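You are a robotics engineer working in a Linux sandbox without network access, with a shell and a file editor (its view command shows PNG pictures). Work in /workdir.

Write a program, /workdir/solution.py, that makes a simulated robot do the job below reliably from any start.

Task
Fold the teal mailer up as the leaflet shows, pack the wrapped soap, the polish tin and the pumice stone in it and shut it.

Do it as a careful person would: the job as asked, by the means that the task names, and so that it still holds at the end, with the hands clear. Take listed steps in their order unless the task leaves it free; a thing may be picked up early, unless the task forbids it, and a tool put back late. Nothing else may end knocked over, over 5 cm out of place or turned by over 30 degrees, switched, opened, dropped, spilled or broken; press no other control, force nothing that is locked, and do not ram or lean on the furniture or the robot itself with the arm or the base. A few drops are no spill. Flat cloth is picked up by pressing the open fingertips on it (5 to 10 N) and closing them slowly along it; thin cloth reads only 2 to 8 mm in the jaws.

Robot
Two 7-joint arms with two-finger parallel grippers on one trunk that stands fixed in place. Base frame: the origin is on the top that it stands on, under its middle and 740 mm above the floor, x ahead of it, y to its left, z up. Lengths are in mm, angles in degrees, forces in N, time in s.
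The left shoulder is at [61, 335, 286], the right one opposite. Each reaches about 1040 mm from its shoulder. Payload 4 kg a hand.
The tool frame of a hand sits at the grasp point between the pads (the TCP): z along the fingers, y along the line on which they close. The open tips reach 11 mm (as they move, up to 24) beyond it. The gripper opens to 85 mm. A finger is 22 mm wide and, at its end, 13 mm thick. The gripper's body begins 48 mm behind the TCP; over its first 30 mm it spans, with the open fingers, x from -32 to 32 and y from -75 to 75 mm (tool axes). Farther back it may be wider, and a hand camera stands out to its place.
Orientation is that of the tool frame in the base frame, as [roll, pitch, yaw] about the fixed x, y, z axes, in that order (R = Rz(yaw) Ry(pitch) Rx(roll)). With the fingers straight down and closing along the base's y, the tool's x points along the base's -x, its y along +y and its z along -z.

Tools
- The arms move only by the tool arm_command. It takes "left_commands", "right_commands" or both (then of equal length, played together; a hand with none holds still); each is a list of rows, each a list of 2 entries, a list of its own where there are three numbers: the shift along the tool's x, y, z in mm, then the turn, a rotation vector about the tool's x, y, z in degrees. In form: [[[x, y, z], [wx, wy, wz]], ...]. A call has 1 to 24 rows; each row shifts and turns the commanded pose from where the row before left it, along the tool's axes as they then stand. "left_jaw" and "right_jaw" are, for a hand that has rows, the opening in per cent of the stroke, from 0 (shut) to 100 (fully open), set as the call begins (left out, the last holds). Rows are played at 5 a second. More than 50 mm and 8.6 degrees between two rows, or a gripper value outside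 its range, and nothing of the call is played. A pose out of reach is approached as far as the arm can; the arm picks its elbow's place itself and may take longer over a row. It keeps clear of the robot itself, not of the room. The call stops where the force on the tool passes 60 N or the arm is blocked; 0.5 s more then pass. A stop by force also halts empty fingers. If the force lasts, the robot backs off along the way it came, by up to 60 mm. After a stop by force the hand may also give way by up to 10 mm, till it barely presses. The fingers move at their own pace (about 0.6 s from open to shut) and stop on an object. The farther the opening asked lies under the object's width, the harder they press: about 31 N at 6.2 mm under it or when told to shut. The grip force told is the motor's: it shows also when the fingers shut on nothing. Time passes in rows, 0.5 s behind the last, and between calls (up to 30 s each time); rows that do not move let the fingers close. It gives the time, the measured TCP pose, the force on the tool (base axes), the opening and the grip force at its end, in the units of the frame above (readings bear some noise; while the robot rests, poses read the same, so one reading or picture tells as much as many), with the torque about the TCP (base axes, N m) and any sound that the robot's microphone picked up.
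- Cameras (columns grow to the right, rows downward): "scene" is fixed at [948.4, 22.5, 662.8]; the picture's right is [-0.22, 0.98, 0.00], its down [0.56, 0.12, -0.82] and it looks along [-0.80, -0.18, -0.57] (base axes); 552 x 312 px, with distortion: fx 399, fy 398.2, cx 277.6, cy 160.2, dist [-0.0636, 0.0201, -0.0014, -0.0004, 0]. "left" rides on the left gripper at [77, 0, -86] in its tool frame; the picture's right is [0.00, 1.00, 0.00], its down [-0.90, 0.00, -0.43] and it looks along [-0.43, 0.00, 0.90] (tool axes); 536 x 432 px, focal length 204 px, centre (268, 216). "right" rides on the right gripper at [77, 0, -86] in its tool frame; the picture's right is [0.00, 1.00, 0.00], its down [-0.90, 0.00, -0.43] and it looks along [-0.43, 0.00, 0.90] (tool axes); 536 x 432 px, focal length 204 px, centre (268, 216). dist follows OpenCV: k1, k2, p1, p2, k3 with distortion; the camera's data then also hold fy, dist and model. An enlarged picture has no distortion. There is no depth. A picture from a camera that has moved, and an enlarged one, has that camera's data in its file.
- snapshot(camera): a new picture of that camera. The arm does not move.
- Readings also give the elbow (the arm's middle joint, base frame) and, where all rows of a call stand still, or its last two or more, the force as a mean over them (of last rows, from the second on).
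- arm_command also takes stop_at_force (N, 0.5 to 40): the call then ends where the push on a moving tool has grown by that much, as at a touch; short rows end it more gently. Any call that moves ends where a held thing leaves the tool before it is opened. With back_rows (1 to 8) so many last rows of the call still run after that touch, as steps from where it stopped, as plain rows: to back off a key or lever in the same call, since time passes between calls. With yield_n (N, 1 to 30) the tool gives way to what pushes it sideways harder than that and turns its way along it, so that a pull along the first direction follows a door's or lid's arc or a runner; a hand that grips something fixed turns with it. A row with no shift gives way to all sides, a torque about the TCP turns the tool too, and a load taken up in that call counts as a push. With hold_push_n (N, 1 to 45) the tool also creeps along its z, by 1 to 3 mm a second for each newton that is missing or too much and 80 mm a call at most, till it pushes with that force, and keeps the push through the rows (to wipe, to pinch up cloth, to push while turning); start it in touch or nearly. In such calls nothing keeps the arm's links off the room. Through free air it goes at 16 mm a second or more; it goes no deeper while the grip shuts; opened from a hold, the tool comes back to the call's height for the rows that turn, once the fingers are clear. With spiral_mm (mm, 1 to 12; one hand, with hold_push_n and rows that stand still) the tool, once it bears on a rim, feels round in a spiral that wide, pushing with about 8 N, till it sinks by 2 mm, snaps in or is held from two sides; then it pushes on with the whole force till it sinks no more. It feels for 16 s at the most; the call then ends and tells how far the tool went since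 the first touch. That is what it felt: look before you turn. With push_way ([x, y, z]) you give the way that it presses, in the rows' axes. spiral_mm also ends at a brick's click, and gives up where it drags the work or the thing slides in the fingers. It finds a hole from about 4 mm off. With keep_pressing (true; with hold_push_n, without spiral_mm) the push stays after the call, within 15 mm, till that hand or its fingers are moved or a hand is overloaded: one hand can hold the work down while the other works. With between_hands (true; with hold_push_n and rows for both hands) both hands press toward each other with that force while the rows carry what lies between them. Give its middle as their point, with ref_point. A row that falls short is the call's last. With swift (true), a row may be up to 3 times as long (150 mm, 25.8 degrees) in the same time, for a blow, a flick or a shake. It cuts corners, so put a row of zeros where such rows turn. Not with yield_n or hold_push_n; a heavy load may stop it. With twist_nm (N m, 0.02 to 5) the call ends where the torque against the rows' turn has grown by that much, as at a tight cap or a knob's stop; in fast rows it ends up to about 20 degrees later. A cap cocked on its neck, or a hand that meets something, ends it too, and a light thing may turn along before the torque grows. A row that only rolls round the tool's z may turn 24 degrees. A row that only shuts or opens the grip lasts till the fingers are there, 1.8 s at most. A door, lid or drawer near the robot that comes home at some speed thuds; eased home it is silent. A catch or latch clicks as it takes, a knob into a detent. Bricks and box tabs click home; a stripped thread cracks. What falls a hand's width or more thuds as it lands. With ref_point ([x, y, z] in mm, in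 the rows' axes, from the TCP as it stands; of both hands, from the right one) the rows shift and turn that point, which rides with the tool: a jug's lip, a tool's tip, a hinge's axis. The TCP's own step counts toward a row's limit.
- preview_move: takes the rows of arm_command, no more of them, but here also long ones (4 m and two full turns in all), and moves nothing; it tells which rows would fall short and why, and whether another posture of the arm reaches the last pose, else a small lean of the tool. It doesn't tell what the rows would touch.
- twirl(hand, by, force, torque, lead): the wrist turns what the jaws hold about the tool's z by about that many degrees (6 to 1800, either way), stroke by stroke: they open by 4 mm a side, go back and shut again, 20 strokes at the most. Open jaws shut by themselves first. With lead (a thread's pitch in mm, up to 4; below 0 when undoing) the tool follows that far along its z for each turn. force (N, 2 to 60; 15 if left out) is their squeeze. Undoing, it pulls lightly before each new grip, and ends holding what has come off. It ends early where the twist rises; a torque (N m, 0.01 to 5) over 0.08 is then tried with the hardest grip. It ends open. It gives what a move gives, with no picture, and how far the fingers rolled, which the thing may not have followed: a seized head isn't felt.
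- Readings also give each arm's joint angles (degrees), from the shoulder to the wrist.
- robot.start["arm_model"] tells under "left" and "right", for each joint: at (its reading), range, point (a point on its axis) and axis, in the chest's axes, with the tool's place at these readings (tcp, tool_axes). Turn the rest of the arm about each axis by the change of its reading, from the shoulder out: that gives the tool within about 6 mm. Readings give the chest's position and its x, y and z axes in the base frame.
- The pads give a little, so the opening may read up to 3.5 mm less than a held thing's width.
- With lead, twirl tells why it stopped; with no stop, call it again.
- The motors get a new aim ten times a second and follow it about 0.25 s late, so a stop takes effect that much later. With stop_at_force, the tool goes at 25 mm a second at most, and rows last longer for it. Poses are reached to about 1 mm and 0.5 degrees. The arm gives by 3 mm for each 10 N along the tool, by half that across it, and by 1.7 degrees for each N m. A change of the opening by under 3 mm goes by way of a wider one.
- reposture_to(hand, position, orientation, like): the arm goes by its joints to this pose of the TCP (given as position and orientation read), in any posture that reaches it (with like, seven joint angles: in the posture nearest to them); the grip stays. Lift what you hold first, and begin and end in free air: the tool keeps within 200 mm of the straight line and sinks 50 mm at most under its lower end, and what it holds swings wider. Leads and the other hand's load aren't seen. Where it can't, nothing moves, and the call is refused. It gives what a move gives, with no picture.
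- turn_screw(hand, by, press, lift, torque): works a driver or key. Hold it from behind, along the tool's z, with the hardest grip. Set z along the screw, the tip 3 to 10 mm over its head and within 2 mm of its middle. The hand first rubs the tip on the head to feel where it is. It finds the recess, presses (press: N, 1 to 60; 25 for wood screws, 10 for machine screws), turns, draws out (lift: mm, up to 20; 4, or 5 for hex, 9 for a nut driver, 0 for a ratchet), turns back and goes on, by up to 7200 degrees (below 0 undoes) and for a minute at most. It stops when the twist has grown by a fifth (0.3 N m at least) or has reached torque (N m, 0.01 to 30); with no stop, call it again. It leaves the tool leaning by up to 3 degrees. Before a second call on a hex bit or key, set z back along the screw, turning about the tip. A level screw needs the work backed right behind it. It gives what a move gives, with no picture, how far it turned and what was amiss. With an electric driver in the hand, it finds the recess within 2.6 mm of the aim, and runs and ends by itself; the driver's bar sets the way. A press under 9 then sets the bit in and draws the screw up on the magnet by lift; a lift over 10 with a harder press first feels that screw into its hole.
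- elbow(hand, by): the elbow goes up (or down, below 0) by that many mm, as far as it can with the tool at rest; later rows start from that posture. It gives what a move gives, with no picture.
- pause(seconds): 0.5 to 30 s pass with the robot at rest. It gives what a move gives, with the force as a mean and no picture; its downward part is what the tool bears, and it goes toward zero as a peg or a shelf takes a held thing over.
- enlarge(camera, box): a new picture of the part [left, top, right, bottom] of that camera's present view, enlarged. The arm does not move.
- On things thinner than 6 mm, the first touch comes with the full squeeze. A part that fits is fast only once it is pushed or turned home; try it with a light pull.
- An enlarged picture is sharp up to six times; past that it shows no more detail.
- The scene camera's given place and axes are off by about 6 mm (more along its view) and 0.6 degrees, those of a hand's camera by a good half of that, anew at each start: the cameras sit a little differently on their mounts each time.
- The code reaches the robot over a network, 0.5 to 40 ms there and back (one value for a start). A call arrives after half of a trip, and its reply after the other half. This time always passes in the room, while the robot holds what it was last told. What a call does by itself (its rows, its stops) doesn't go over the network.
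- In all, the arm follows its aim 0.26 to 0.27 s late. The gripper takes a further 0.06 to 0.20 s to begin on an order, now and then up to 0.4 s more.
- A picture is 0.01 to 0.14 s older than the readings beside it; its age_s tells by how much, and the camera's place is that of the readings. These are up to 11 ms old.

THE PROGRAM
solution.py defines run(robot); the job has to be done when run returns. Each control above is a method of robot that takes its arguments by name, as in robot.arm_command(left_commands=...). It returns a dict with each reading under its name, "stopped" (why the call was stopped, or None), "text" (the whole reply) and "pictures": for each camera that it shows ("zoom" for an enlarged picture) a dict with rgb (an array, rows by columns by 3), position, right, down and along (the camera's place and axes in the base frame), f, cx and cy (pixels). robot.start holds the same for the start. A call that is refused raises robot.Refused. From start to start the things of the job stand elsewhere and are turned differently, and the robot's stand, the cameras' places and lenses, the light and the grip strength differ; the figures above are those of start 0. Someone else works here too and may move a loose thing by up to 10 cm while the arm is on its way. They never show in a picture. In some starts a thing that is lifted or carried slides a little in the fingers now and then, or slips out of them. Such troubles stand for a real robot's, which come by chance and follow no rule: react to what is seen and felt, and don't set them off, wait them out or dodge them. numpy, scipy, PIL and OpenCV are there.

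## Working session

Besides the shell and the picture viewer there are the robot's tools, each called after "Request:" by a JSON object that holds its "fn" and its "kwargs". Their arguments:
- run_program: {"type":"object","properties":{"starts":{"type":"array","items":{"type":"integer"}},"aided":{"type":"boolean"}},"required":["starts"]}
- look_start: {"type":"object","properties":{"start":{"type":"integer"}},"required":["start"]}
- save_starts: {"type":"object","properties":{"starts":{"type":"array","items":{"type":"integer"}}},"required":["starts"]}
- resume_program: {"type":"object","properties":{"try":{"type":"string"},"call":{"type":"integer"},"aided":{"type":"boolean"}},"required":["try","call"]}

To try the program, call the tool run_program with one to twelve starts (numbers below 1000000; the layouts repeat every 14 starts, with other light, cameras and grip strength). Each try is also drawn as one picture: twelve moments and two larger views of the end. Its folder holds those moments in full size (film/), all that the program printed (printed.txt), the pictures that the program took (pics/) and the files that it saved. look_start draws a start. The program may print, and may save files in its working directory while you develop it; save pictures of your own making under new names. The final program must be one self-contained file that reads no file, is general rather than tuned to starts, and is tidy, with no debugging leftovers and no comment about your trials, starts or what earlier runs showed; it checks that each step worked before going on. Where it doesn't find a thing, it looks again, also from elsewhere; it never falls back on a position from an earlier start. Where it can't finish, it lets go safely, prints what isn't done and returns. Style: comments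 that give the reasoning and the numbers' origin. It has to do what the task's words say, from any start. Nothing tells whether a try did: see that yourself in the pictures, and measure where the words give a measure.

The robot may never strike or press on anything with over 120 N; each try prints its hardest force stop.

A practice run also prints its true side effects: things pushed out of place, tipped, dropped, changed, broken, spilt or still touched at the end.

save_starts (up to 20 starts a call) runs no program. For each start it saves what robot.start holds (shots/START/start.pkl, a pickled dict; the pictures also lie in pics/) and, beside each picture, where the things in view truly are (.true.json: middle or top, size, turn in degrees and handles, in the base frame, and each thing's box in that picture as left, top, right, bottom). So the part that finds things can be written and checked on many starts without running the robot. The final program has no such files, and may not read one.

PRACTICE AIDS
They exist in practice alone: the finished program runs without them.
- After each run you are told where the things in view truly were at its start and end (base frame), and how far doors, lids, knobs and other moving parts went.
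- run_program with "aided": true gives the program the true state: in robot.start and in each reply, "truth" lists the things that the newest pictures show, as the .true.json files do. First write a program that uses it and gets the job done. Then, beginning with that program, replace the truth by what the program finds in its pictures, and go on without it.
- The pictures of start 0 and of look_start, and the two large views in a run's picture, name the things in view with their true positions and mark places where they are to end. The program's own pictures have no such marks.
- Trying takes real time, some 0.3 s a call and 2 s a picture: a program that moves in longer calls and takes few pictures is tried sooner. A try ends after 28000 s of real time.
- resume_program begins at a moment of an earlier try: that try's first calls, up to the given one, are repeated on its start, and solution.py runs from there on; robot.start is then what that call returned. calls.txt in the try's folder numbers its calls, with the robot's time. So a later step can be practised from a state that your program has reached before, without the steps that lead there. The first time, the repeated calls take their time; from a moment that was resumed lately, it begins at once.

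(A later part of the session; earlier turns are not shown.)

```bash
cd /workdir; ls -R runs/003_start2; cat runs/003_start2/printed.txt | head -c 1500; cat runs/003_start2/calls.txt
```

```text
runs/003_start2:
calls.txt
film
film.png
pics
printed.txt
solution.py

runs/003_start2/film:
00_0s.png
01_0s.png
02_0s.png
03_0s.png
04_0s.png
05_0s.png
06_0s.png
07_0s.png
08_0s.png
09_0s.png
10_0s.png
11_0s.png

runs/003_start2/pics:
000_left.json
000_left.png
000_right.json
000_right.png
000_scene.json
000_scene.png
001_zoom.json
001_zoom.png
002_zoom.json
002_zoom.png
/workdir/runs/003_start2 3.13.15 (main, Aug  5 2026, 12:25:43) [GCC 15.3.0]
1.99 times; it has an f, cx and cy of its own
{'position': array([  536. , -1158. ,  1014.3]), 'right': array([0.9298, 0.368 , 0.    ]), 'down': array([ 0.2757, -0.6968, -0.6621]), 'along': array([-0.2436,  0.6157, -0.7494]), 'f': 794.5, 'cx': 473.5, 'cy': 253.8, 'age_s': 0.111, 'rgb': (315, 552, 3)}
[{'name': 'teal mailer', 'centre': [203.0, -388.0, 2.0], 'size': [206.0, 113.0, 3.0], 'yaw': 98.0, 'tilt': 0, 'foot_top_z': [0.0, 3.0]}, {'name': 'wrapped soap', 'centre': [284.0, -67.0, 9.0], 'size': [88.0, 50.0, 18.0], 'yaw': 178.0, 'tilt': 0, 'foot_top_z': [0.0, 18.0]}, {'name': 'teal mailer inside', 'top': [199.0, -388.0, 3.0], 'size': [162.0, 86.0], 'yaw': 98.0}, {'name': 'polish tin', 'centre': [112.0, -52.0, 9.0], 'size': [54.0, 54.0, 18.0], 'yaw': -25.0, 'tilt': 0, 'foot_top_z': [0.0, 18.0]}, {'name': 'pumice stone', 'centre': [38.0, -148.0, 9.0], 'size': [80.0, 36.0, 18.0], 'yaw': -81.0, 'tilt': 0, 'foot_top_z': [0.0, 18.0]}, {'name': 'ball finial', 'centre': [298.0, -738.0, 17.0], 'size': [28.0, 28.0, 26.0], 'yaw': 90.0, 'tilt': 0, 'foot_top_z': [4.0, 31.0]}, {'name': 'teal mailer left front ear', 'centre': [306.0, -499.0, 2.0], 'handles':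 [[304.0, -519.0, 2.0]], 'moves': 'turns', 'axis': [-0.99, -0.14, 0.0], 'pivot': [304.0, -474.0, 2.0], 'now': -0.0, 'shut_open': [90.0, 0.0]}, {'name': 'tall peg', 'centre': [225.0, -738.0, 59.0], 'size': [12.0, 12.0, 110.0], 'yaw': 90.0, 'tilt': 0, 'foot_top_z1 0.1 s enlarge
2 0.1 s enlarge
```

View /workdir/runs/003_start2/pics/001_zoom.png

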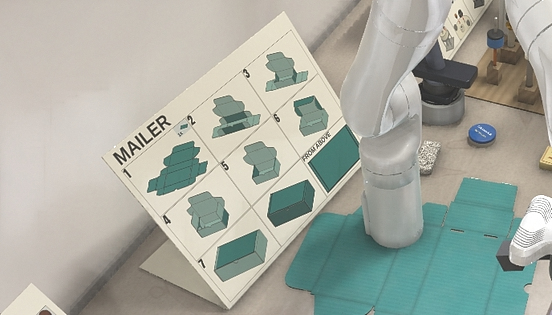

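View /workdir/runs/003_start2/film.png

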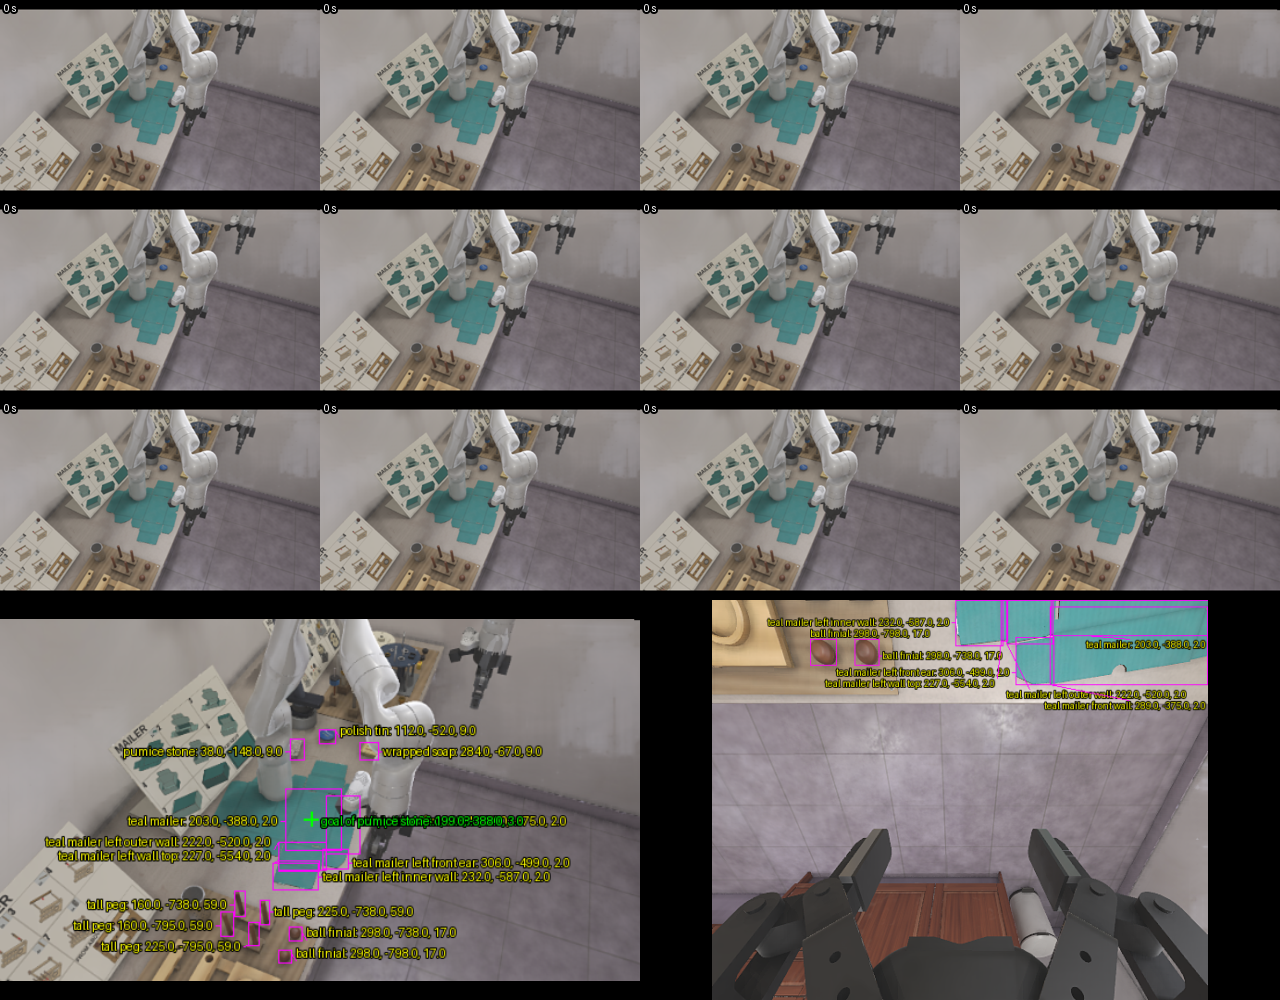

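```bash
cd /workdir; cat > solution.py <<'EOF'
import numpy as np, os, sys, cv2
from PIL import Image
def run(robot):
    for box in ([130,70,222,122],[130,100,222,152],[160,45,252,97],[160,120,252,172],[180,80,272,132],[190,130,282,182],[220,50,312,102]):
        r=robot.enlarge(camera="scene", box=box)
EOF
```

```text
(no output)
```

Request:
{"fn": "run_program", "kwargs": {"starts": [2]}}

```text
start 2: the program ran to its end; ended at 0 s after 7 calls; force stops 0; side effects: none; picture: runs/004_start2/film.png
truly, at the start (base frame, mm): teal mailer middle [203.0, -388.0, 2.0], turned 98.0 degrees; wrapped soap middle [284.0, -67.0, 9.0], turned 178.0 degrees; teal mailer inside top [199.0, -388.0, 3.0], turned 98.0 degrees; polish tin middle [112.0, -52.0, 9.0], turned -25.0 degrees; pumice stone middle [38.0, -148.0, 9.0], turned -81.0 degrees; ball finial middle [298.0, -738.0, 17.0], turned 90.0 degrees; teal mailer left front ear middle [306.0, -499.0, 2.0], turned to -0.0 degrees (shut 90.0, open 0.0); tall peg middle [225.0, -738.0, 59.0], turned 90.0 degrees; teal mailer left inner wall middle [232.0, -587.0, 2.0], turned to 0.0 degrees (shut 90.0, open 0.0); ball finial middle [298.0, -798.0, 17.0], turned 90.0 degrees; teal mailer left wall top middle [227.0, -554.0, 2.0], turned to 0.0 degrees (shut 90.0, open 0.0); tall peg middle [225.0, -795.0, 59.0], turned 90.0 degrees; teal mailer left outer wall middle [222.0, -520.0, 2.0], turned to -0.0 degrees (shut 90.0, open 0.0); tall peg middle [160.0, -738.0, 59.0], turned 90.0 degrees; teal mailer front wall middle [289.0, -375.0, 2.0], turned to 0.0 degrees (shut 90.0, open 0.0); tall peg middle [160.0, -795.0, 59.0], turned 90.0 degrees
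truly, at the end (base frame, mm): teal mailer middle [203.0, -388.0, 2.0], turned 98.0 degrees; wrapped soap middle [284.0, -67.0, 9.0], turned 178.0 degrees; teal mailer inside top [199.0, -388.0, 3.0], turned 98.0 degrees; polish tin middle [112.0, -52.0, 9.0], turned -25.0 degrees; pumice stone middle [38.0, -148.0, 9.0], turned -81.0 degrees; ball finial middle [298.0, -738.0, 17.0], turned 90.0 degrees; teal mailer left front ear middle [306.0, -499.0, 2.0], turned to -0.0 degrees (shut 90.0, open 0.0); tall peg middle [225.0, -738.0, 59.0], turned 90.0 degrees; teal mailer left inner wall middle [232.0, -587.0, 2.0], turned to 0.0 degrees (shut 90.0, open 0.0); ball finial middle [298.0, -798.0, 17.0], turned 90.0 degrees; teal mailer left wall top middle [227.0, -554.0, 2.0], turned to 0.0 degrees (shut 90.0, open 0.0); tall peg middle [225.0, -795.0, 59.0], turned 90.0 degrees; teal mailer left outer wall middle [222.0, -520.0, 2.0], turned to -0.0 degrees (shut 90.0, open 0.0); tall peg middle [160.0, -738.0, 59.0], turned 90.0 degrees; teal mailer front wall middle [289.0, -375.0, 2.0], turned to 0.0 degrees (shut 90.0, open 0.0); tall peg middle [160.0, -795.0, 59.0], turned 90.0 degrees
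truly, parts that move: teal mailer left front ear turns from 90 (shut) to 0 (open) degrees: -0 at the start, -0 to -0 on the way, -0 at the end; teal mailer left inner wall turns from 90 (shut) to 0 (open) degrees: 0 at the start, 0 to 0 on the way, 0 at the end; teal mailer left wall top turns from 90 (shut) to 0 (open) degrees: 0 at the start, 0 to 0 on the way, 0 at the end; teal mailer left outer wall turns from 90 (shut) to 0 (open) degrees: -0 at the start, -0 to -0 on the way, -0 at the end; teal mailer front wall turns from 90 (shut) to 0 (open) degrees: 0 at the start, 0 to 0 on the way, 0 at the end
```

```bash
cd /workdir; cat > mont.py <<'EOF'
import sys,glob
from PIL import Image, ImageDraw
def mont(files,out,cols=3,scale=1.0):
    ims=[Image.open(f).convert('RGB') for f in files]
    ims=[i.resize((int(i.width*scale),int(i.height*scale)),Image.LANCZOS) for i in ims]
    W=max(i.width for i in ims);H=max(i.height for i in ims)
    rows=(len(ims)+cols-1)//cols
    m=Image.new('RGB',(W*cols,H*rows))
    for k,(i,f) in enumerate(zip(ims,files)):
        m.paste(i,((k%cols)*W,(k//cols)*H))
        ImageDraw.Draw(m).text(((k%cols)*W+3,(k//cols)*H+3),f.split('/')[-1],fill=(255,255,0))
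    m.save(out)
if __name__=='__main__':
    mont(sys.argv[4:],sys.argv[1],int(sys.argv[2]),float(sys.argv[3]))
EOF
python3 mont.py pics/m.png 3 1.0 runs/004_start2/pics/*zoom.png
```

```text
(no output)
```

View /workdir/pics/m.png

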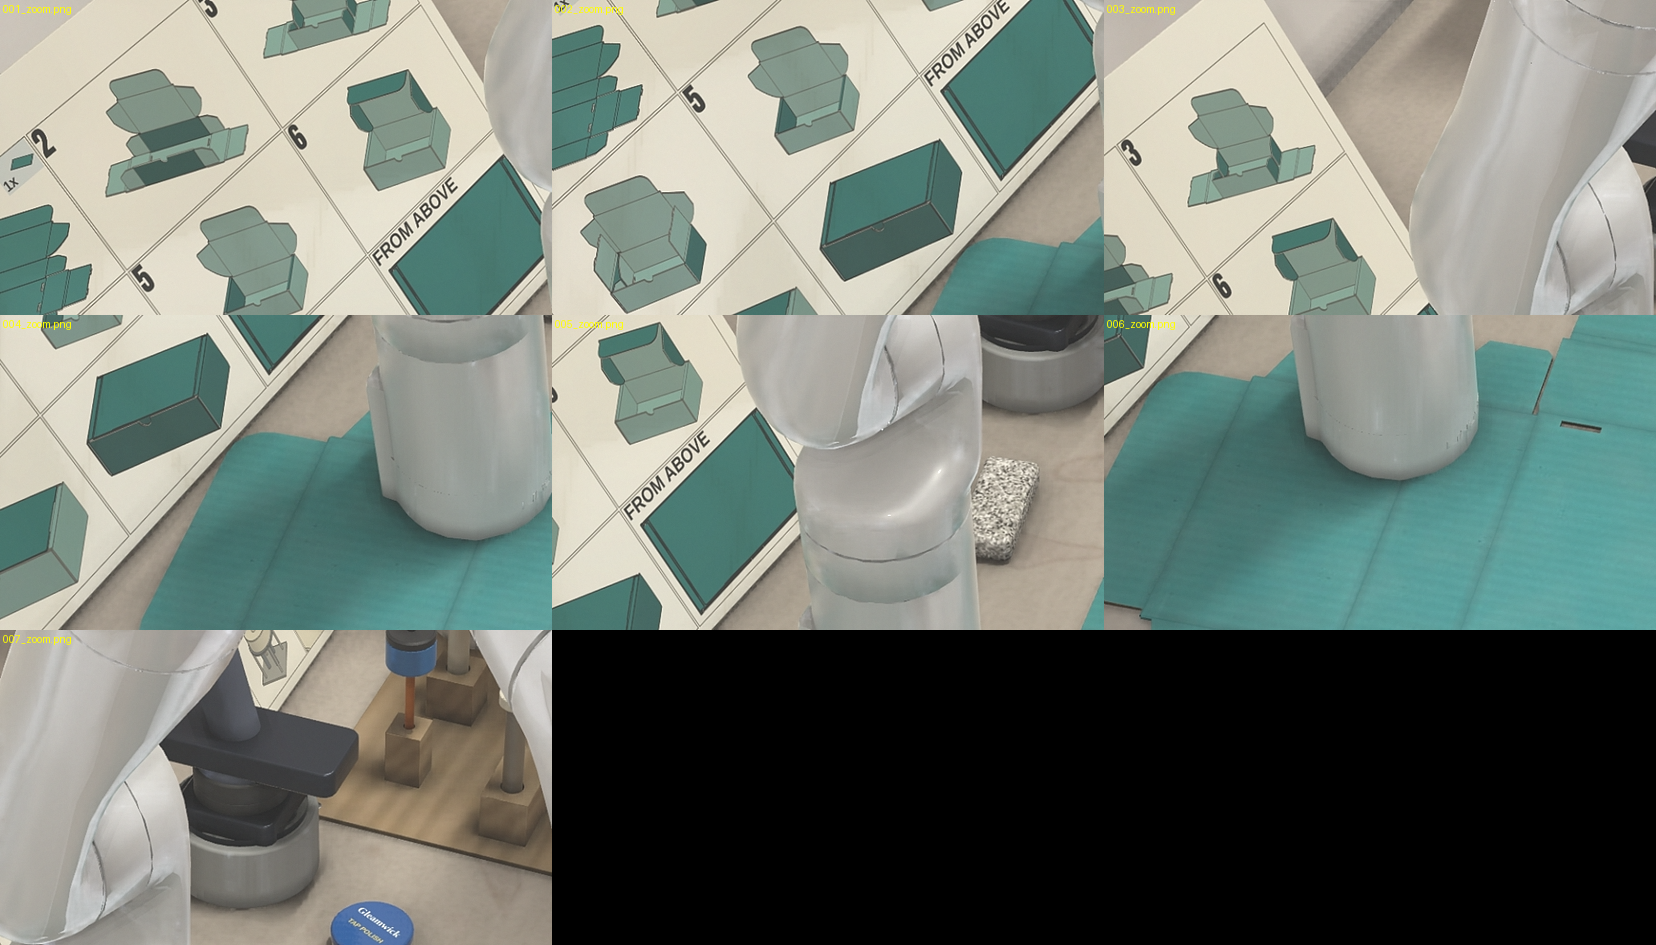

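```bash
cd /workdir; mkdir -p dev; cat > dev/lib.py <<'EOF'
import numpy as np, time, pickle, json
from scipy.spatial.transform import Rotation as Rot
np.set_printoptions(precision=1, suppress=True, linewidth=200)
def unit(v):
    v=np.asarray(v,float); return v/np.linalg.norm(v)
def rot(axis,deg): return Rot.from_rotvec(unit(axis)*np.radians(deg)).as_matrix()
def frame(z,y):
    z=unit(z); y=np.asarray(y,float); y=unit(y-z*(y@z)); return np.column_stack([np.cross(y,z),y,z])
def frame_x(z,x):
    z=unit(z); x=np.asarray(x,float); x=unit(x-z*(x@z)); return np.column_stack([x,np.cross(z,x),z])
class Bot:
    def __init__(s,robot):
        s.r=robot; s.last=robot.start; s.cmd={}; s.n=0
        for h in('left','right'): s.sync(h)
    def pose(s,h):
        return np.array(s.last[h+'_position'],float),Rot.from_euler('xyz',s.last[h+'_orientation'],degrees=True).as_matrix()
    def sync(s,h): s.cmd[h]=s.pose(h)
    def force(s,h): return np.array(s.last[h+'_ft_force'])
    def call(s,name,**k):
        r=getattr(s.r,name)(**k); s.n+=1
        if 'left_position' in r: s.last=r
        return r
    def rows(s,start,path,mm,deg):
        p,R=start; out=[]
        for q,Q in path:
            q=np.asarray(q,float)
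            w=Rot.from_matrix(R.T@Q).as_rotvec()
            n=max(1,int(np.ceil(max(np.linalg.norm(q-p)/mm,np.degrees(np.linalg.norm(w))/deg)-1e-9)))
            p0,R0=p,R
            for i in range(1,n+1):
                pi=p0+(q-p0)*i/n; Ri=R0@Rot.from_rotvec(w*i/n).as_matrix()
                out.append(([list(map(float,R.T@(pi-p))),list(map(float,np.degrees(w/n)))],(pi,Ri)))
                p,R=pi,Ri
        return out
    def move(s,paths,mm=40,deg=8,jaw=None,**k):
        rows={h:s.rows(s.cmd[h],p,mm,deg) for h,p in paths.items()}
        n=max(map(len,rows.values()))
        for h in rows:
            rows[h]+= [([[0,0,0],[0,0,0]],rows[h][-1][1])]*(n-len(rows[h]))
        for i in range(0,n,24):
            a={h+'_commands':[r[0] for r in v[i:i+24]] for h,v in rows.items()}
            if jaw and i==0:
                for h,j in jaw.items(): a[h+'_jaw']=float(j)
            r=s.call('arm_command',**a,**k)
            for h,v in rows.items(): s.cmd[h]=v[i:i+24][-1][1]
            if r['stopped']:
                print('  STOPPED',r['stopped'])
                for h in rows: s.sync(h)
                break
        return r
    def go(s,h,p,R=None,jaw=None,**k):
        if R is None: R=s.cmd[h][1]
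        return s.move({h:[(p,R)]},jaw=None if jaw is None else {h:jaw},**k)
    def jaw(s,h,j,n=2): return s.move({h:[s.cmd[h]]*n},jaw={h:j})
    def rep(s,h,p,R,like=None):
        k={} if like is None else {'like':list(map(float,like))}
        r=s.call('reposture_to',hand=h,position=list(map(float,p)),orientation=list(map(float,Rot.from_matrix(R).as_euler('xyz',degrees=True))),**k)
        s.cmd[h]=(np.array(p,float),R); return r
    def show(s,h,tag=''):
        p,R=s.pose(h); c,C=s.cmd[h]
        print(f"[{s.n}] t={s.last['time']} {tag} {h} p={p} err={p-c} aerr={np.degrees(np.linalg.norm(Rot.from_matrix(C.T@R).as_rotvec())):.1f} F={s.force(h)} w={s.last[h+'_width']} q={np.array(s.last[h+'_joint angles']).round(0)}")
def angles(r):
    out={}
    for t in r.get('truth',[]) or []:
        if t['name'].startswith('teal mailer ') and 'now' in t: out[t['name'][12:]]=t['now']
        if t['name']=='teal mailer': out['M']=(t['centre'],t['yaw'],t['tilt'])
    return out
EOF
cat > dev/t1.py <<'EOF'
def run(robot):
    b=Bot(robot)
    D=frame_x([0,0,-1],[-1,0,0])
    R=rot([0,1,0],25.5)@D
    r=b.go('right',[330,-64,330],R); b.show('right')
    print(r['text']); print(r.keys(), r['pictures'].keys()); print(angles(r))
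    r=b.call('snapshot',camera='right'); print(r.keys()); print(r['text']); 
    print(json.dumps(r['truth']))
    pics=[r['pictures']['right']]
    for box in ([100,20,436,291],[130,20,270,133],[266,20,406,133],[100,110,270,247],[266,110,436,247],[100,190,270,327],[266,190,436,327]):
        r=b.call('enlarge',camera='right',box=box); pics.append(r['pictures']['zoom']); print(json.dumps([t for t in r['truth'] if 'mailer' in t['name']]))
    pickle.dump(pics,open('pics.pkl','wb'))
EOF
cat > mk <<'EOF'
#!/bin/bash
cd /workdir; cat "$@" > solution.py; python3 -m py_compile solution.py && echo built
EOF
chmod +x mk; ./mk dev/lib.py dev/t1.py
```

```text
built
```

Request:
{"fn": "run_program", "kwargs": {"starts": [3], "aided": true}}

```text
start 3: the program ran to its end; ended at 2 s after 9 calls; force stops 0; side effects: none; picture: runs/005_start3/film.png
truly, at the start (base frame, mm): teal mailer middle [266.0, -64.0, 2.0], turned 79.0 degrees; wrapped soap middle [292.0, 239.0, 9.0], turned -12.0 degrees; teal mailer inside top [263.0, -63.0, 3.0], turned 79.0 degrees; polish tin middle [206.0, 323.0, 9.0], turned -16.0 degrees; pumice stone middle [157.0, 201.0, 9.0], turned 19.0 degrees; teal mailer right front ear middle [375.0, 42.0, 2.0], turned to -0.0 degrees (shut 90.0, open 0.0); teal mailer front wall middle [352.0, -81.0, 2.0], turned to -0.0 degrees (shut 90.0, open 0.0); teal mailer right outer wall middle [292.0, 67.0, 2.0], turned to 0.0 degrees (shut 90.0, open 0.0); teal mailer right wall top middle [299.0, 100.0, 2.0], turned to 0.0 degrees (shut 90.0, open 0.0); teal mailer right inner wall middle [306.0, 133.0, 2.0], turned to 0.0 degrees (shut 90.0, open 0.0); teal mailer right back ear middle [207.0, 75.0, 2.0], turned to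 0.0 degrees (shut 90.0, open 0.0); teal mailer back wall middle [181.0, -47.0, 2.0], turned to -0.0 degrees (shut 90.0, open 0.0); teal mailer left front ear middle [326.0, -203.0, 2.0], turned to -0.0 degrees (shut 90.0, open 0.0); terminal cap middle [295.0, 395.0, 13.0], turned 90.0 degrees; teal mailer left outer wall middle [240.0, -196.0, 2.0], turned to -0.0 degrees (shut 90.0, open 0.0); terminal cap middle [295.0, 450.0, 13.0], turned 90.0 degrees
truly, at the end (base frame, mm): teal mailer middle [266.0, -64.0, 2.0], turned 79.0 degrees; wrapped soap middle [292.0, 239.0, 9.0], turned -12.0 degrees; teal mailer inside top [263.0, -63.0, 3.0], turned 79.0 degrees; polish tin middle [206.0, 323.0, 9.0], turned -16.0 degrees; pumice stone middle [157.0, 201.0, 9.0], turned 19.0 degrees; teal mailer front wall middle [352.0, -81.0, 2.0], turned to -0.0 degrees (shut 90.0, open 0.0); terminal cap middle [295.0, 395.0, 13.0], turned 90.0 degrees; teal mailer right front ear middle [375.0, 42.0, 2.0], turned to -0.0 degrees (shut 90.0, open 0.0); teal mailer right outer wall middle [292.0, 67.0, 2.0], turned to 0.0 degrees (shut 90.0, open 0.0); teal mailer left front ear middle [326.0, -203.0, 2.0], turned to -0.0 degrees (shut 90.0, open 0.0); terminal cap middle [295.0, 450.0, 13.0], turned 90.0 degrees; teal mailer back wall middle [181.0, -47.0, 2.0], turned to -0.0 degrees (shut 90.0, open 0.0); teal mailer left outer wall middle [240.0, -196.0, 2.0], turned to -0.0 degrees (shut 90.0, open 0.0); teal mailer right wall top middle [299.0, 100.0, 2.0], turned to 0.0 degrees (shut 90.0, open 0.0); brass thumb nut middle [295.0, 515.0, 18.0], turned 90.0 degrees; heating element middle [155.0, 395.0, 68.0], turned 90.0 degrees
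truly, parts that move: teal mailer right front ear turns from 90 (shut) to 0 (open) degrees: -0 at the start, -0 to -0 on the way, -0 at the end; teal mailer front wall turns from 90 (shut) to 0 (open) degrees: -0 at the start, -0 to -0 on the way, -0 at the end; teal mailer right outer wall turns from 90 (shut) to 0 (open) degrees: 0 at the start, 0 to 0 on the way, 0 at the end; teal mailer right wall top turns from 90 (shut) to 0 (open) degrees: 0 at the start, 0 to 0 on the way, 0 at the end; teal mailer right inner wall turns from 90 (shut) to 0 (open) degrees: 0 at the start, 0 to 0 on the way, 0 at the end; teal mailer right back ear turns from 90 (shut) to 0 (open) degrees: 0 at the start, 0 to 0 on the way, 0 at the end; teal mailer back wall turns from 90 (shut) to 0 (open) degrees: -0 at the start, -0 to -0 on the way, -0 at the end; teal mailer left front ear turns from 90 (shut) to 0 (open) degrees: -0 at the start, -0 to -0 on the way, -0 at the end
.0, 67.0, 2.0], "moves": "turns", "axis": [0.98, -0.19, 0.0], "pivot": [287.0, 37.0, 2.0], "now": 0.0, "shut_open": [90.0, 0.0]}, {"name": "teal mailer left front ear", "centre": [326.0, -203.0, 2.0], "handles": [[319.0, -222.0, 2.0]], "moves": "turns", "axis": [-0.98, 0.19, 0.0], "pivot": [333.0, -179.0, 2.0], "now": -0.0, "shut_open": [90.0, 0.0]}, {"name": "teal mailer back wall", "centre": [181.0, -47.0, 2.0], "moves": "turns", "axis": [0.19, 0.98, 0.0], "pivot": [211.0, -53.0, 2.0], "now": -0.0, "shut_open": [90.0, 0.0]}, {"name": "teal mailer left outer wall", "centre": [240.0, -196.0, 2.0], "moves": "turns", "axis": [-0.98, 0.19, 0.0], "pivot": [246.0, -166.0, 2.0], "now": -0.0, "shut_open": [90.0, 0.0]}, {"name": "teal mailer right wall top", "centre": [299.0, 100.0, 2.0], "moves": "turns", "axis": [0.98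, -0.19, 0.0], "pivot": [298.0, 97.0, 2.0], "now": 0.0, "shut_open": [90.0, 0.0]}]
[{"name": "teal mailer", "centre": [266.0, -64.0, 2.0], "size": [206.0, 113.0, 3.0], "yaw": 79.0, "tilt": 0, "foot_top_z": [0.0, 3.0]}, {"name": "teal mailer inside", "top": [263.0, -63.0, 3.0], "size": [162.0, 86.0], "yaw": 79.0}, {"name": "teal mailer front wall", "centre": [352.0, -81.0, 2.0], "moves": "turns", "axis": [-0.19, -0.98, 0.0], "pivot": [322.0, -75.0, 2.0], "now": -0.0, "shut_open": [90.0, 0.0]}, {"name": "teal mailer right front ear", "centre": [375.0, 42.0, 2.0], "handles": [[375.0, 62.0, 2.0]], "moves": "turns", "axis": [0.98, -0.19, 0.0], "pivot": [372.0, 17.0, 2.0], "now": -0.0, "shut_open": [90.0, 0.0]}, {"name": "teal mailer right outer wall", "centre": [292.0, 67.0, 2.0], "moves": "turns", "axis": [0.98, -0.19, 0.0], "pivot": [287.0, 37.0, 2.0], "now": 0.0, "shut_open": [90.0, 0.0]}, {"name": "teal mailer left front ear", "centre": [326.0, -203.0, 2.0], "handles": [[319.0, -222.0, 2.0]], "moves": "turns", "axis": [-0.98, 0.19, 0.0], "pivot": [333.0, -179.0, 2.0], "now": -0.0, "shut_open": [90.0, 0.0]}, {"name": "teal mailer back wall", "centre": [181.0, -47.0, 2.0], "moves": "turns", "axis": [0.19, 0.98, 0.0], "pivot": [211.0, -53.0, 2.0], "now": -0.0, "shut_open": [90.0, 0.0]}, {"name": "teal mailer left outer wall", "centre": [240.0, -196.0, 2.0], "moves": "turns", "axis": [-0.98, 0.19, 0.0], "pivot": [246.0, -166.0, 2.0], "now": -0.0, "shut_open": [90.0, 0.0]}, {"name": "teal mailer right wall top", "centre": [299.0, 100.0, 2.0], "moves": "turns", "axis": [0.98, -0.19, 0.0], "pivot": [298.0, 97.0, 2.0], "now": 0.0, "shut_open": [90.0, 0.0]}]
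```

```bash
cd /workdir; cut -c1-400 runs/005_start3/printed.txt | head -40; ls runs/005_start3/pics; python3 mont.py pics/m.png 3 1.0 runs/005_start3/pics/00[1-9]*.png
```

```text
[1] t=1.4  right p=[329.3 -64.2 330.8] err=[-0.7 -0.2  0.8] aerr=0.1 F=[ 0.8 -0.9 -0.1] w=85.3 q=[ 30.  24.  -5.  76. -13. 100. 145.]
time: 1.4
left_position: [422.5, 342.4, 330.1]
left_orientation: [180.0, 0.1, 180.0]
left_ft_force: [0.8, 0.5, -0.5]
left_moment: [-0.02, 0.01, -0.01]
left_width: 85.1
left_grasp_force: 0.2
left_joint angles: [-58.3, 33.1, -92.2, 92.7, 33.1, 88.9, 145.0]
left_elbow: [167.0, 525.2, 640.7]
right_position: [329.3, -64.2, 330.8]
right_orientation: [179.9, -25.4, 180.0]
right_ft_force: [0.8, -0.9, -0.1]
right_moment: [-0.02, 0.05, -0.01]
right_width: 85.3
right_grasp_force: 0.0
right_joint angles: [30.3, 24.5, -4.7, 76.4, -12.6, 100.1, 145.1]
right_elbow: [210.8, -248.1, 667.4]
right joints allow a turn about the tool's z of: [350.0, -90.0]
chest position: [-0.1, -0.2, 285.7]
chest axes: [[1.0, 0.0, 0.0], [0.0, 1.0, 0.0], [0.0, 0.0, 1.0]]
dict_keys(['stopped', 'text', 'time', 'left_position', 'left_orientation', 'left_ft_force', 'left_moment', 'left_width', 'left_grasp_force', 'left_joint angles', 'left_elbow', 'right_position', 'right_orientation', 'right_ft_force', 'right_moment', 'right_width', 'right_grasp_force', 'right_joint angles', 'right_elbow', "right joints allow a turn about the tool's z of", 'chest position', 'chest ax
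{'M': ([266.0, -64.0, 2.0], 79.0, 0), 'front wall': -0.0, 'right front ear': -0.0, 'right outer wall': 0.0, 'left front ear': -0.0, 'back wall': -0.0, 'left outer wall': -0.0, 'right wall top': 0.0}
dict_keys(['stopped', 'text', 'taken', 'truth', 'pictures'])
taken
[{"name": "teal mailer", "centre": [266.0, -64.0, 2.0], "size": [206.0, 113.0, 3.0], "yaw": 79.0, "tilt": 0, "foot_top_z": [0.0, 3.0]}, {"name": "wrapped soap", "centre": [292.0, 239.0, 9.0], "size": [88.0, 50.0, 18.0], "yaw": -12.0, "tilt": 0, "foot_top_z": [0.0, 18.0]}, {"name": "teal mailer inside", "top": [263.0, -63.0, 3.0], "size": [162.0, 86.0], "yaw": 79.0}, {"name": "polish tin", "centre"
[{"name": "teal mailer", "centre": [266.0, -64.0, 2.0], "size": [206.0, 113.0, 3.0], "yaw": 79.0, "tilt": 0, "foot_top_z": [0.0, 3.0]}, {"name": "teal mailer inside", "top": [263.0, -63.0, 3.0], "size": [162.0, 86.0], "yaw": 79.0}, {"name": "teal mailer front wall", "centre": [352.0, -81.0, 2.0], "moves": "turns", "axis": [-0.19, -0.98, 0.0], "pivot": [322.0, -75.0, 2.0], "now": -0.0, "shut_open":
[{"name": "teal mailer", "centre": [266.0, -64.0, 2.0], "size": [206.0, 113.0, 3.0], "yaw": 79.0, "tilt": 0, "foot_top_z": [0.0, 3.0]}, {"name": "teal mailer inside", "top": [263.0, -63.0, 3.0], "size": [162.0, 86.0], "yaw": 79.0}, {"name": "teal mailer front wall", "centre": [352.0, -81.0, 2.0], "moves": "turns", "axis": [-0.19, -0.98, 0.0], "pivot": [322.0, -75.0, 2.0], "now": -0.0, "shut_open":
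[{"name": "teal mailer", "centre": [266.0, -64.0, 2.0], "size": [206.0, 113.0, 3.0], "yaw": 79.0, "tilt": 0, "foot_top_z": [0.0, 3.0]}, {"name": "teal mailer inside", "top": [263.0, -63.0, 3.0], "size": [162.0, 86.0], "yaw": 79.0}, {"name": "teal mailer front wall", "centre": [352.0, -81.0, 2.0], "moves": "turns", "axis": [-0.19, -0.98, 0.0], "pivot": [322.0, -75.0, 2.0], "now": -0.0, "shut_open":
[{"name": "teal mailer", "centre": [266.0, -64.0, 2.0], "size": [206.0, 113.0, 3.0], "yaw": 79.0, "tilt": 0, "foot_top_z": [0.0, 3.0]}, {"name": "teal mailer inside", "top": [263.0, -63.0, 3.0], "size": [162.0, 86.0], "yaw": 79.0}, {"name": "teal mailer front wall", "centre": [352.0, -81.0, 2.0], "moves": "turns", "axis": [-0.19, -0.98, 0.0], "pivot": [322.0, -75.0, 2.0], "now": -0.0, "shut_open":
[{"name": "teal mailer", "centre": [266.0, -64.0, 2.0], "size": [206.0, 113.0, 3.0], "yaw": 79.0, "tilt": 0, "foot_top_z": [0.0, 3.0]}, {"name": "teal mailer inside", "top": [263.0, -63.0, 3.0], "size": [162.0, 86.0], "yaw": 79.0}, {"name": "teal mailer front wall", "centre": [352.0, -81.0, 2.0], "moves": "turns", "axis": [-0.19, -0.98, 0.0], "pivot": [322.0, -75.0, 2.0], "now": -0.0, "shut_open":
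[{"name": "teal mailer", "centre": [266.0, -64.0, 2.0], "size": [206.0, 113.0, 3.0], "yaw": 79.0, "tilt": 0, "foot_top_z": [0.0, 3.0]}, {"name": "teal mailer inside", "top": [263.0, -63.0, 3.0], "size": [162.0, 86.0], "yaw": 79.0}, {"name": "teal mailer front wall", "centre": [352.0, -81.0, 2.0], "moves": "turns", "axis": [-0.19, -0.98, 0.0], "pivot": [322.0, -75.0, 2.0], "now": -0.0, "shut_open":
[{"name": "teal mailer", "centre": [266.0, -64.0, 2.0], "size": [206.0, 113.0, 3.0], "yaw": 79.0, "tilt": 0, "foot_top_z": [0.0, 3.0]}, {"name": "teal mailer inside", "top": [263.0, -63.0, 3.0], "size": [162.0, 86.0], "yaw": 79.0}, {"name": "teal mailer front wall", "centre": [352.0, -81.0, 2.0], "moves": "turns", "axis": [-0.19, -0.98, 0.0], "pivot": [322.0, -75.0, 2.0], "now": -0.0, "shut_open":
000_left.json
000_left.png
000_right.json
000_right.png
000_scene.json
000_scene.png
002_right.json
002_right.png
003_zoom.json
003_zoom.png
004_zoom.json
004_zoom.png
005_zoom.json
005_zoom.png
006_zoom.json
006_zoom.png
007_zoom.json
007_zoom.png
008_zoom.json
008_zoom.png
009_zoom.json
009_zoom.png
```

View /workdir/pics/m.png

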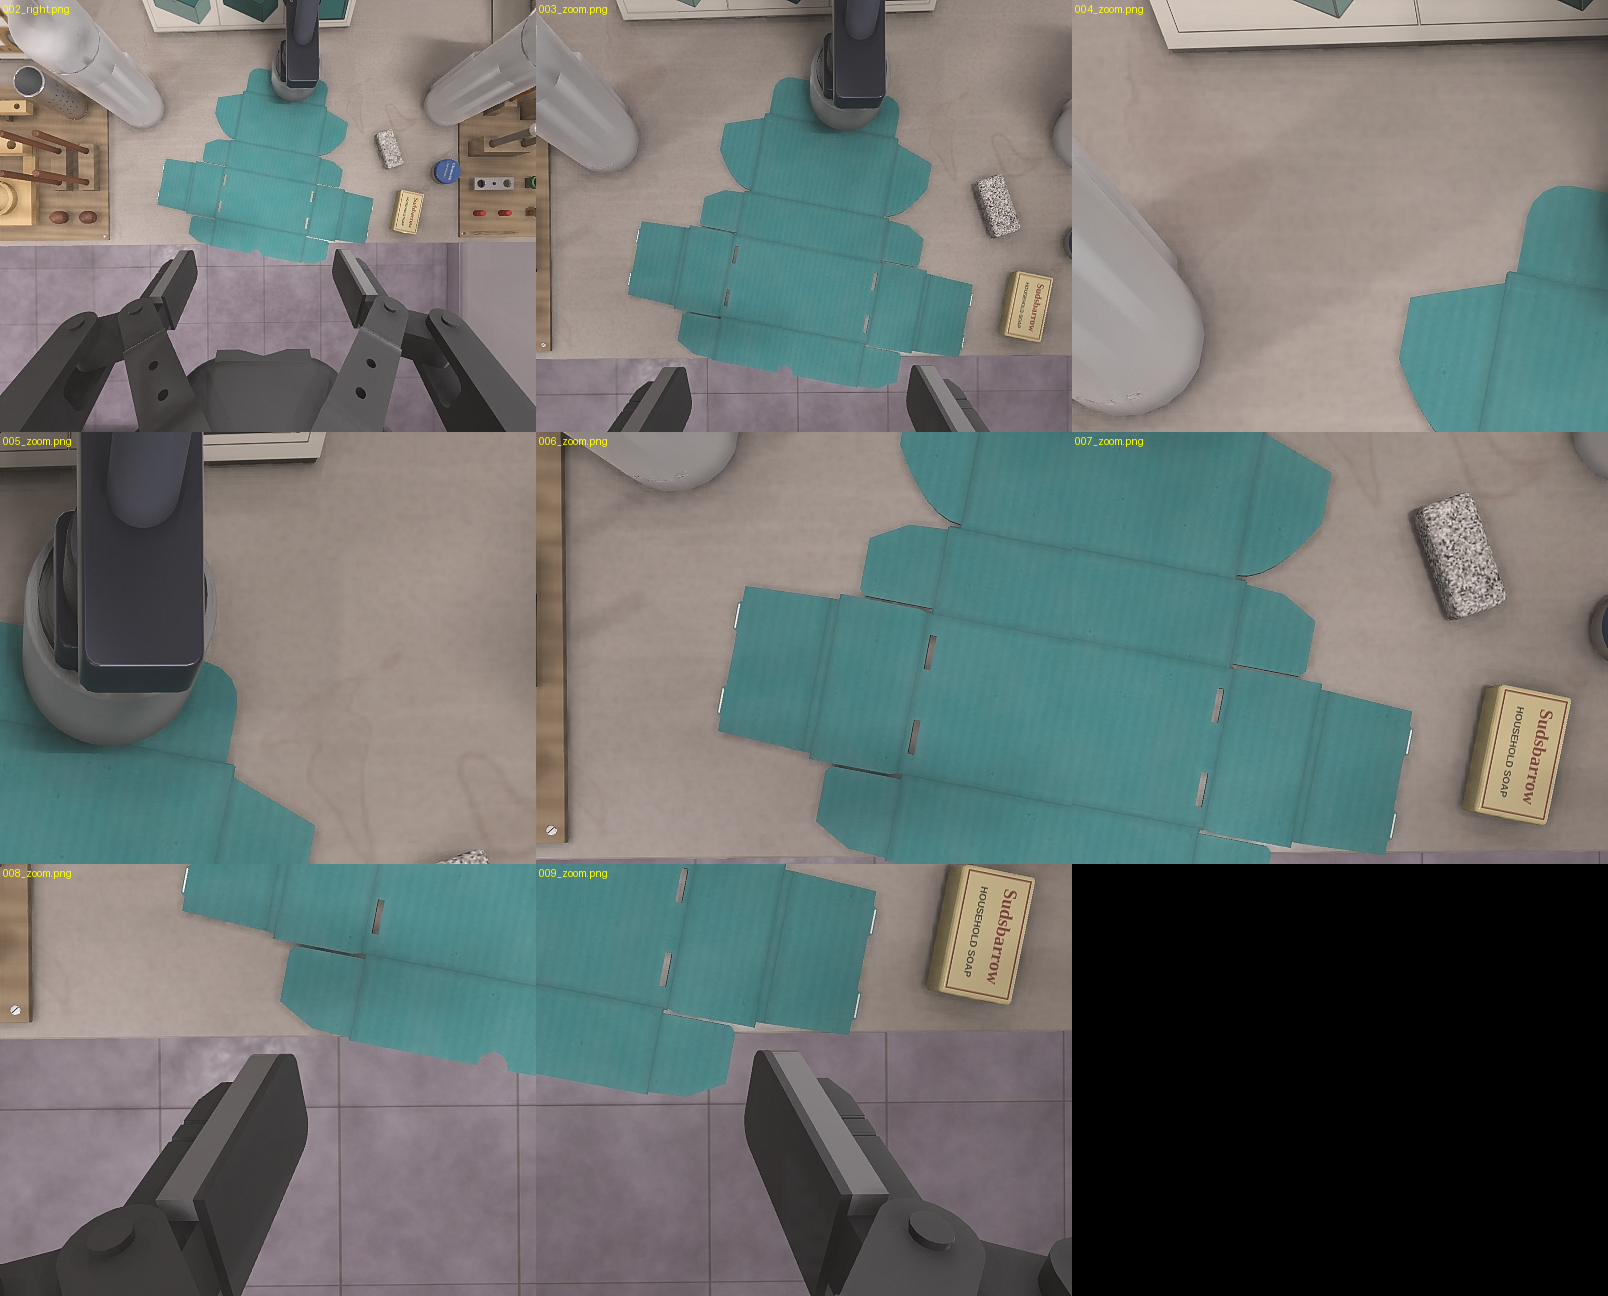

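```bash
cd /workdir; cat > dev/rect.py <<'EOF'
import numpy as np, cv2, pickle
def project(pic,P):
    d=P-pic['position']; z=d@pic['along']
    x=(d@pic['right'])/z; y=(d@pic['down'])/z
    if 'dist' in pic:
        k1,k2,p1,p2,k3=pic['dist']; r2=x*x+y*y; s=1+k1*r2+k2*r2*r2+k3*r2**3
        x,y=x*s+2*p1*x*y+p2*(r2+2*x*x), y*s+p1*(r2+2*y*y)+2*p2*x*y
    return pic['f']*x+pic['cx'], pic.get('fy',pic['f'])*y+pic['cy'], z
EOF
python3 - <<'EOF'
import sys; sys.path.insert(0,'dev')
from rect import *
pics=pickle.load(open('runs/005_start3/pics.pkl','rb'))
c=np.array([266.3,-64,3.]); a=np.radians(79.0)
U=np.array([np.cos(a),np.sin(a),0]); V=np.array([-np.sin(a),np.cos(a),0])
s=3
u,v=np.meshgrid(np.arange(-250,250,1/s),np.arange(310,-130,-1/s))
P=c+u[...,None]*U+v[...,None]*V
out=np.zeros(u.shape+(3,),np.uint8)
for p in pics[1:]:
    x,y,z=project(p,P); h,w=p['rgb'].shape[:2]
    m=(x>1)&(x<w-2)&(y>1)&(y<h-2)
    im=cv2.remap(p['rgb'],(x-.5).astype('f4'),(y-.5).astype('f4'),cv2.INTER_CUBIC); out[m]=im[m]
o=out.copy()
for k in range(-240,250,20):
    X=int((k+250)*s); cv2.line(o,(X,0),(X,o.shape[0]),(255,255,0),1); cv2.putText(out,str(k),(X-12,12),0,.4,(255,255,0))
for k in range(-120,310,20):
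    Y=int((310-k)*s); cv2.line(o,(0,Y),(o.shape[1],Y),(255,255,0),1); cv2.putText(out,str(k),(0,Y+4),0,.4,(255,255,0))
cv2.imwrite('pics/rect.png',cv2.addWeighted(out,.8,o,.2,0)[...,::-1])
f=out.astype(float); m=((f[...,1]+f[...,2])/2-f[...,0]>20)&(f[...,1]>f[...,2]-15)
cs,_=cv2.findContours(m.astype('u1'),cv2.RETR_EXTERNAL,cv2.CHAIN_APPROX_NONE)
C=max(cs,key=cv2.contourArea); A=cv2.approxPolyDP(C,2.5,True)[:,0]
print([(round(x/s-250,1),round(310-y/s,1)) for x,y in A.tolist()])
EOF
```

```text
[(-233.0, 49.7), (-233.0, 40.7), (-235.0, 38.7), (-234.0, 37.0), (-234.0, 22.0), (-235.0, 20.3), (-233.0, 18.3), (-232.7, -15.0), (-233.0, -18.3), (-235.0, -20.0), (-234.0, -21.7), (-234.0, -37.3), (-235.0, -38.7), (-232.7, -41.3), (-232.7, -49.3), (-169.3, -52.7), (-167.7, -56.7), (-105.0, -56.3), (-104.0, -58.0), (-105.7, -59.3), (-151.0, -59.3), (-155.3, -63.3), (-155.3, -98.0), (-130.3, -112.0), (-105.3, -113.7), (-103.7, -115.7), (-96.7, -116.0), (-16.0, -115.7), (-12.3, -108.0), (-6.0, -104.7), (0.7, -106.3), (7.3, -115.7), (93.7, -115.0), (95.0, -113.0), (120.7, -111.3), (145.0, -97.3), (145.0, -63.0), (140.7, -58.7), (94.7, -58.7), (94.7, -56.0), (98.3, -55.0), (102.7, -56.7), (156.7, -56.3), (159.0, -52.0), (215.3, -49.7), (221.3, -48.3), (221.3, -40.0), (223.0, -38.0), (222.3, -21.7), (223.3, -19.7), (221.3, -17.3), (221.0, 14.0), (221.3, 18.7), (223.3, 21.0), (222.3, 22.3), (222.3, 37.3), (223.3, 38.7), (221.3, 41.0), (220.7, 50.3), (158.7, 53.0), (156.3, 57.3), (102.7, 57.3), (98.3, 56.0), (94.0, 57.3), (94.7, 59.7), (139.3, 59.3), (142.0, 60.3), (145.0, 64.0), (145.0, 97.7), (143.7, 99.3), (120.3, 112.3), (95.0, 114.0), (93.0, 116.7), (86.3, 117.3), (87.3, 119.7), (94.3, 120.7), (101.3, 123.7), (110.3, 130.0), (120.3, 140.3), (136.7, 164.7), (136.7, 199.3), (86.3, 218.7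), (86.3, 224.0), (81.0, 226.0), (81.0, 257.3), (79.3, 265.3), (73.7, 273.3), (67.7, 277.3), (57.7, 279.0), (54.7, 261.7), (51.3, 250.7), (45.7, 241.3), (39.7, 234.7), (23.7, 224.0), (8.3, 220.3), (5.7, 218.7), (1.7, 218.3), (0.0, 219.7), (-4.3, 217.7), (-5.0, 219.0), (-9.0, 219.7), (-9.0, 218.7), (-10.7, 219.3), (-11.7, 218.3), (-14.7, 220.7), (-18.0, 220.3), (-18.3, 221.7), (-20.7, 221.7), (-22.3, 223.3), (-24.7, 222.3), (-27.7, 224.0), (-26.3, 225.7), (-27.3, 226.0), (-26.7, 227.7), (-28.3, 227.0), (-29.0, 229.7), (-28.0, 230.7), (-26.7, 230.0), (-26.7, 231.3), (-27.7, 230.7), (-27.7, 232.7), (-30.3, 233.3), (-30.3, 235.3), (-32.0, 236.3), (-31.3, 237.3), (-39.0, 244.3), (-39.3, 248.0), (-45.0, 254.7), (-46.3, 259.0), (-45.7, 261.3), (-47.3, 264.0), (-44.7, 265.0), (-46.0, 264.3), (-47.7, 266.3), (-47.0, 267.3), (-45.3, 265.7), (-45.0, 268.0), (-46.7, 267.0), (-47.3, 268.7), (-45.0, 269.0), (-46.7, 279.0), (-71.3, 279.3), (-78.0, 278.0), (-85.3, 273.3), (-90.3, 266.0), (-91.7, 260.0), (-91.7, 226.3), (-96.7, 225.0), (-97.3, 218.7), (-147.7, 200.3), (-147.7, 165.7), (-144.0, 159.0), (-130.7, 140.0), (-122.0, 131.0), (-111.7, 123.7), (-105.7, 121.0), (-97.3, 119.7), (-96.7, 118.0), (-103.7, 116.7), (-105.7, 114.0), (-131.7, 112.3), (-154.7, 99.3), (-156.0, 97.3), (-155.7, 63.7), (-152.0, 59.7), (-106.0, 59.7), (-104.3, 57.7), (-107.3, 56.0), (-114.7, 57.7), (-167.0, 57.3), (-169.0, 53.0)]
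```

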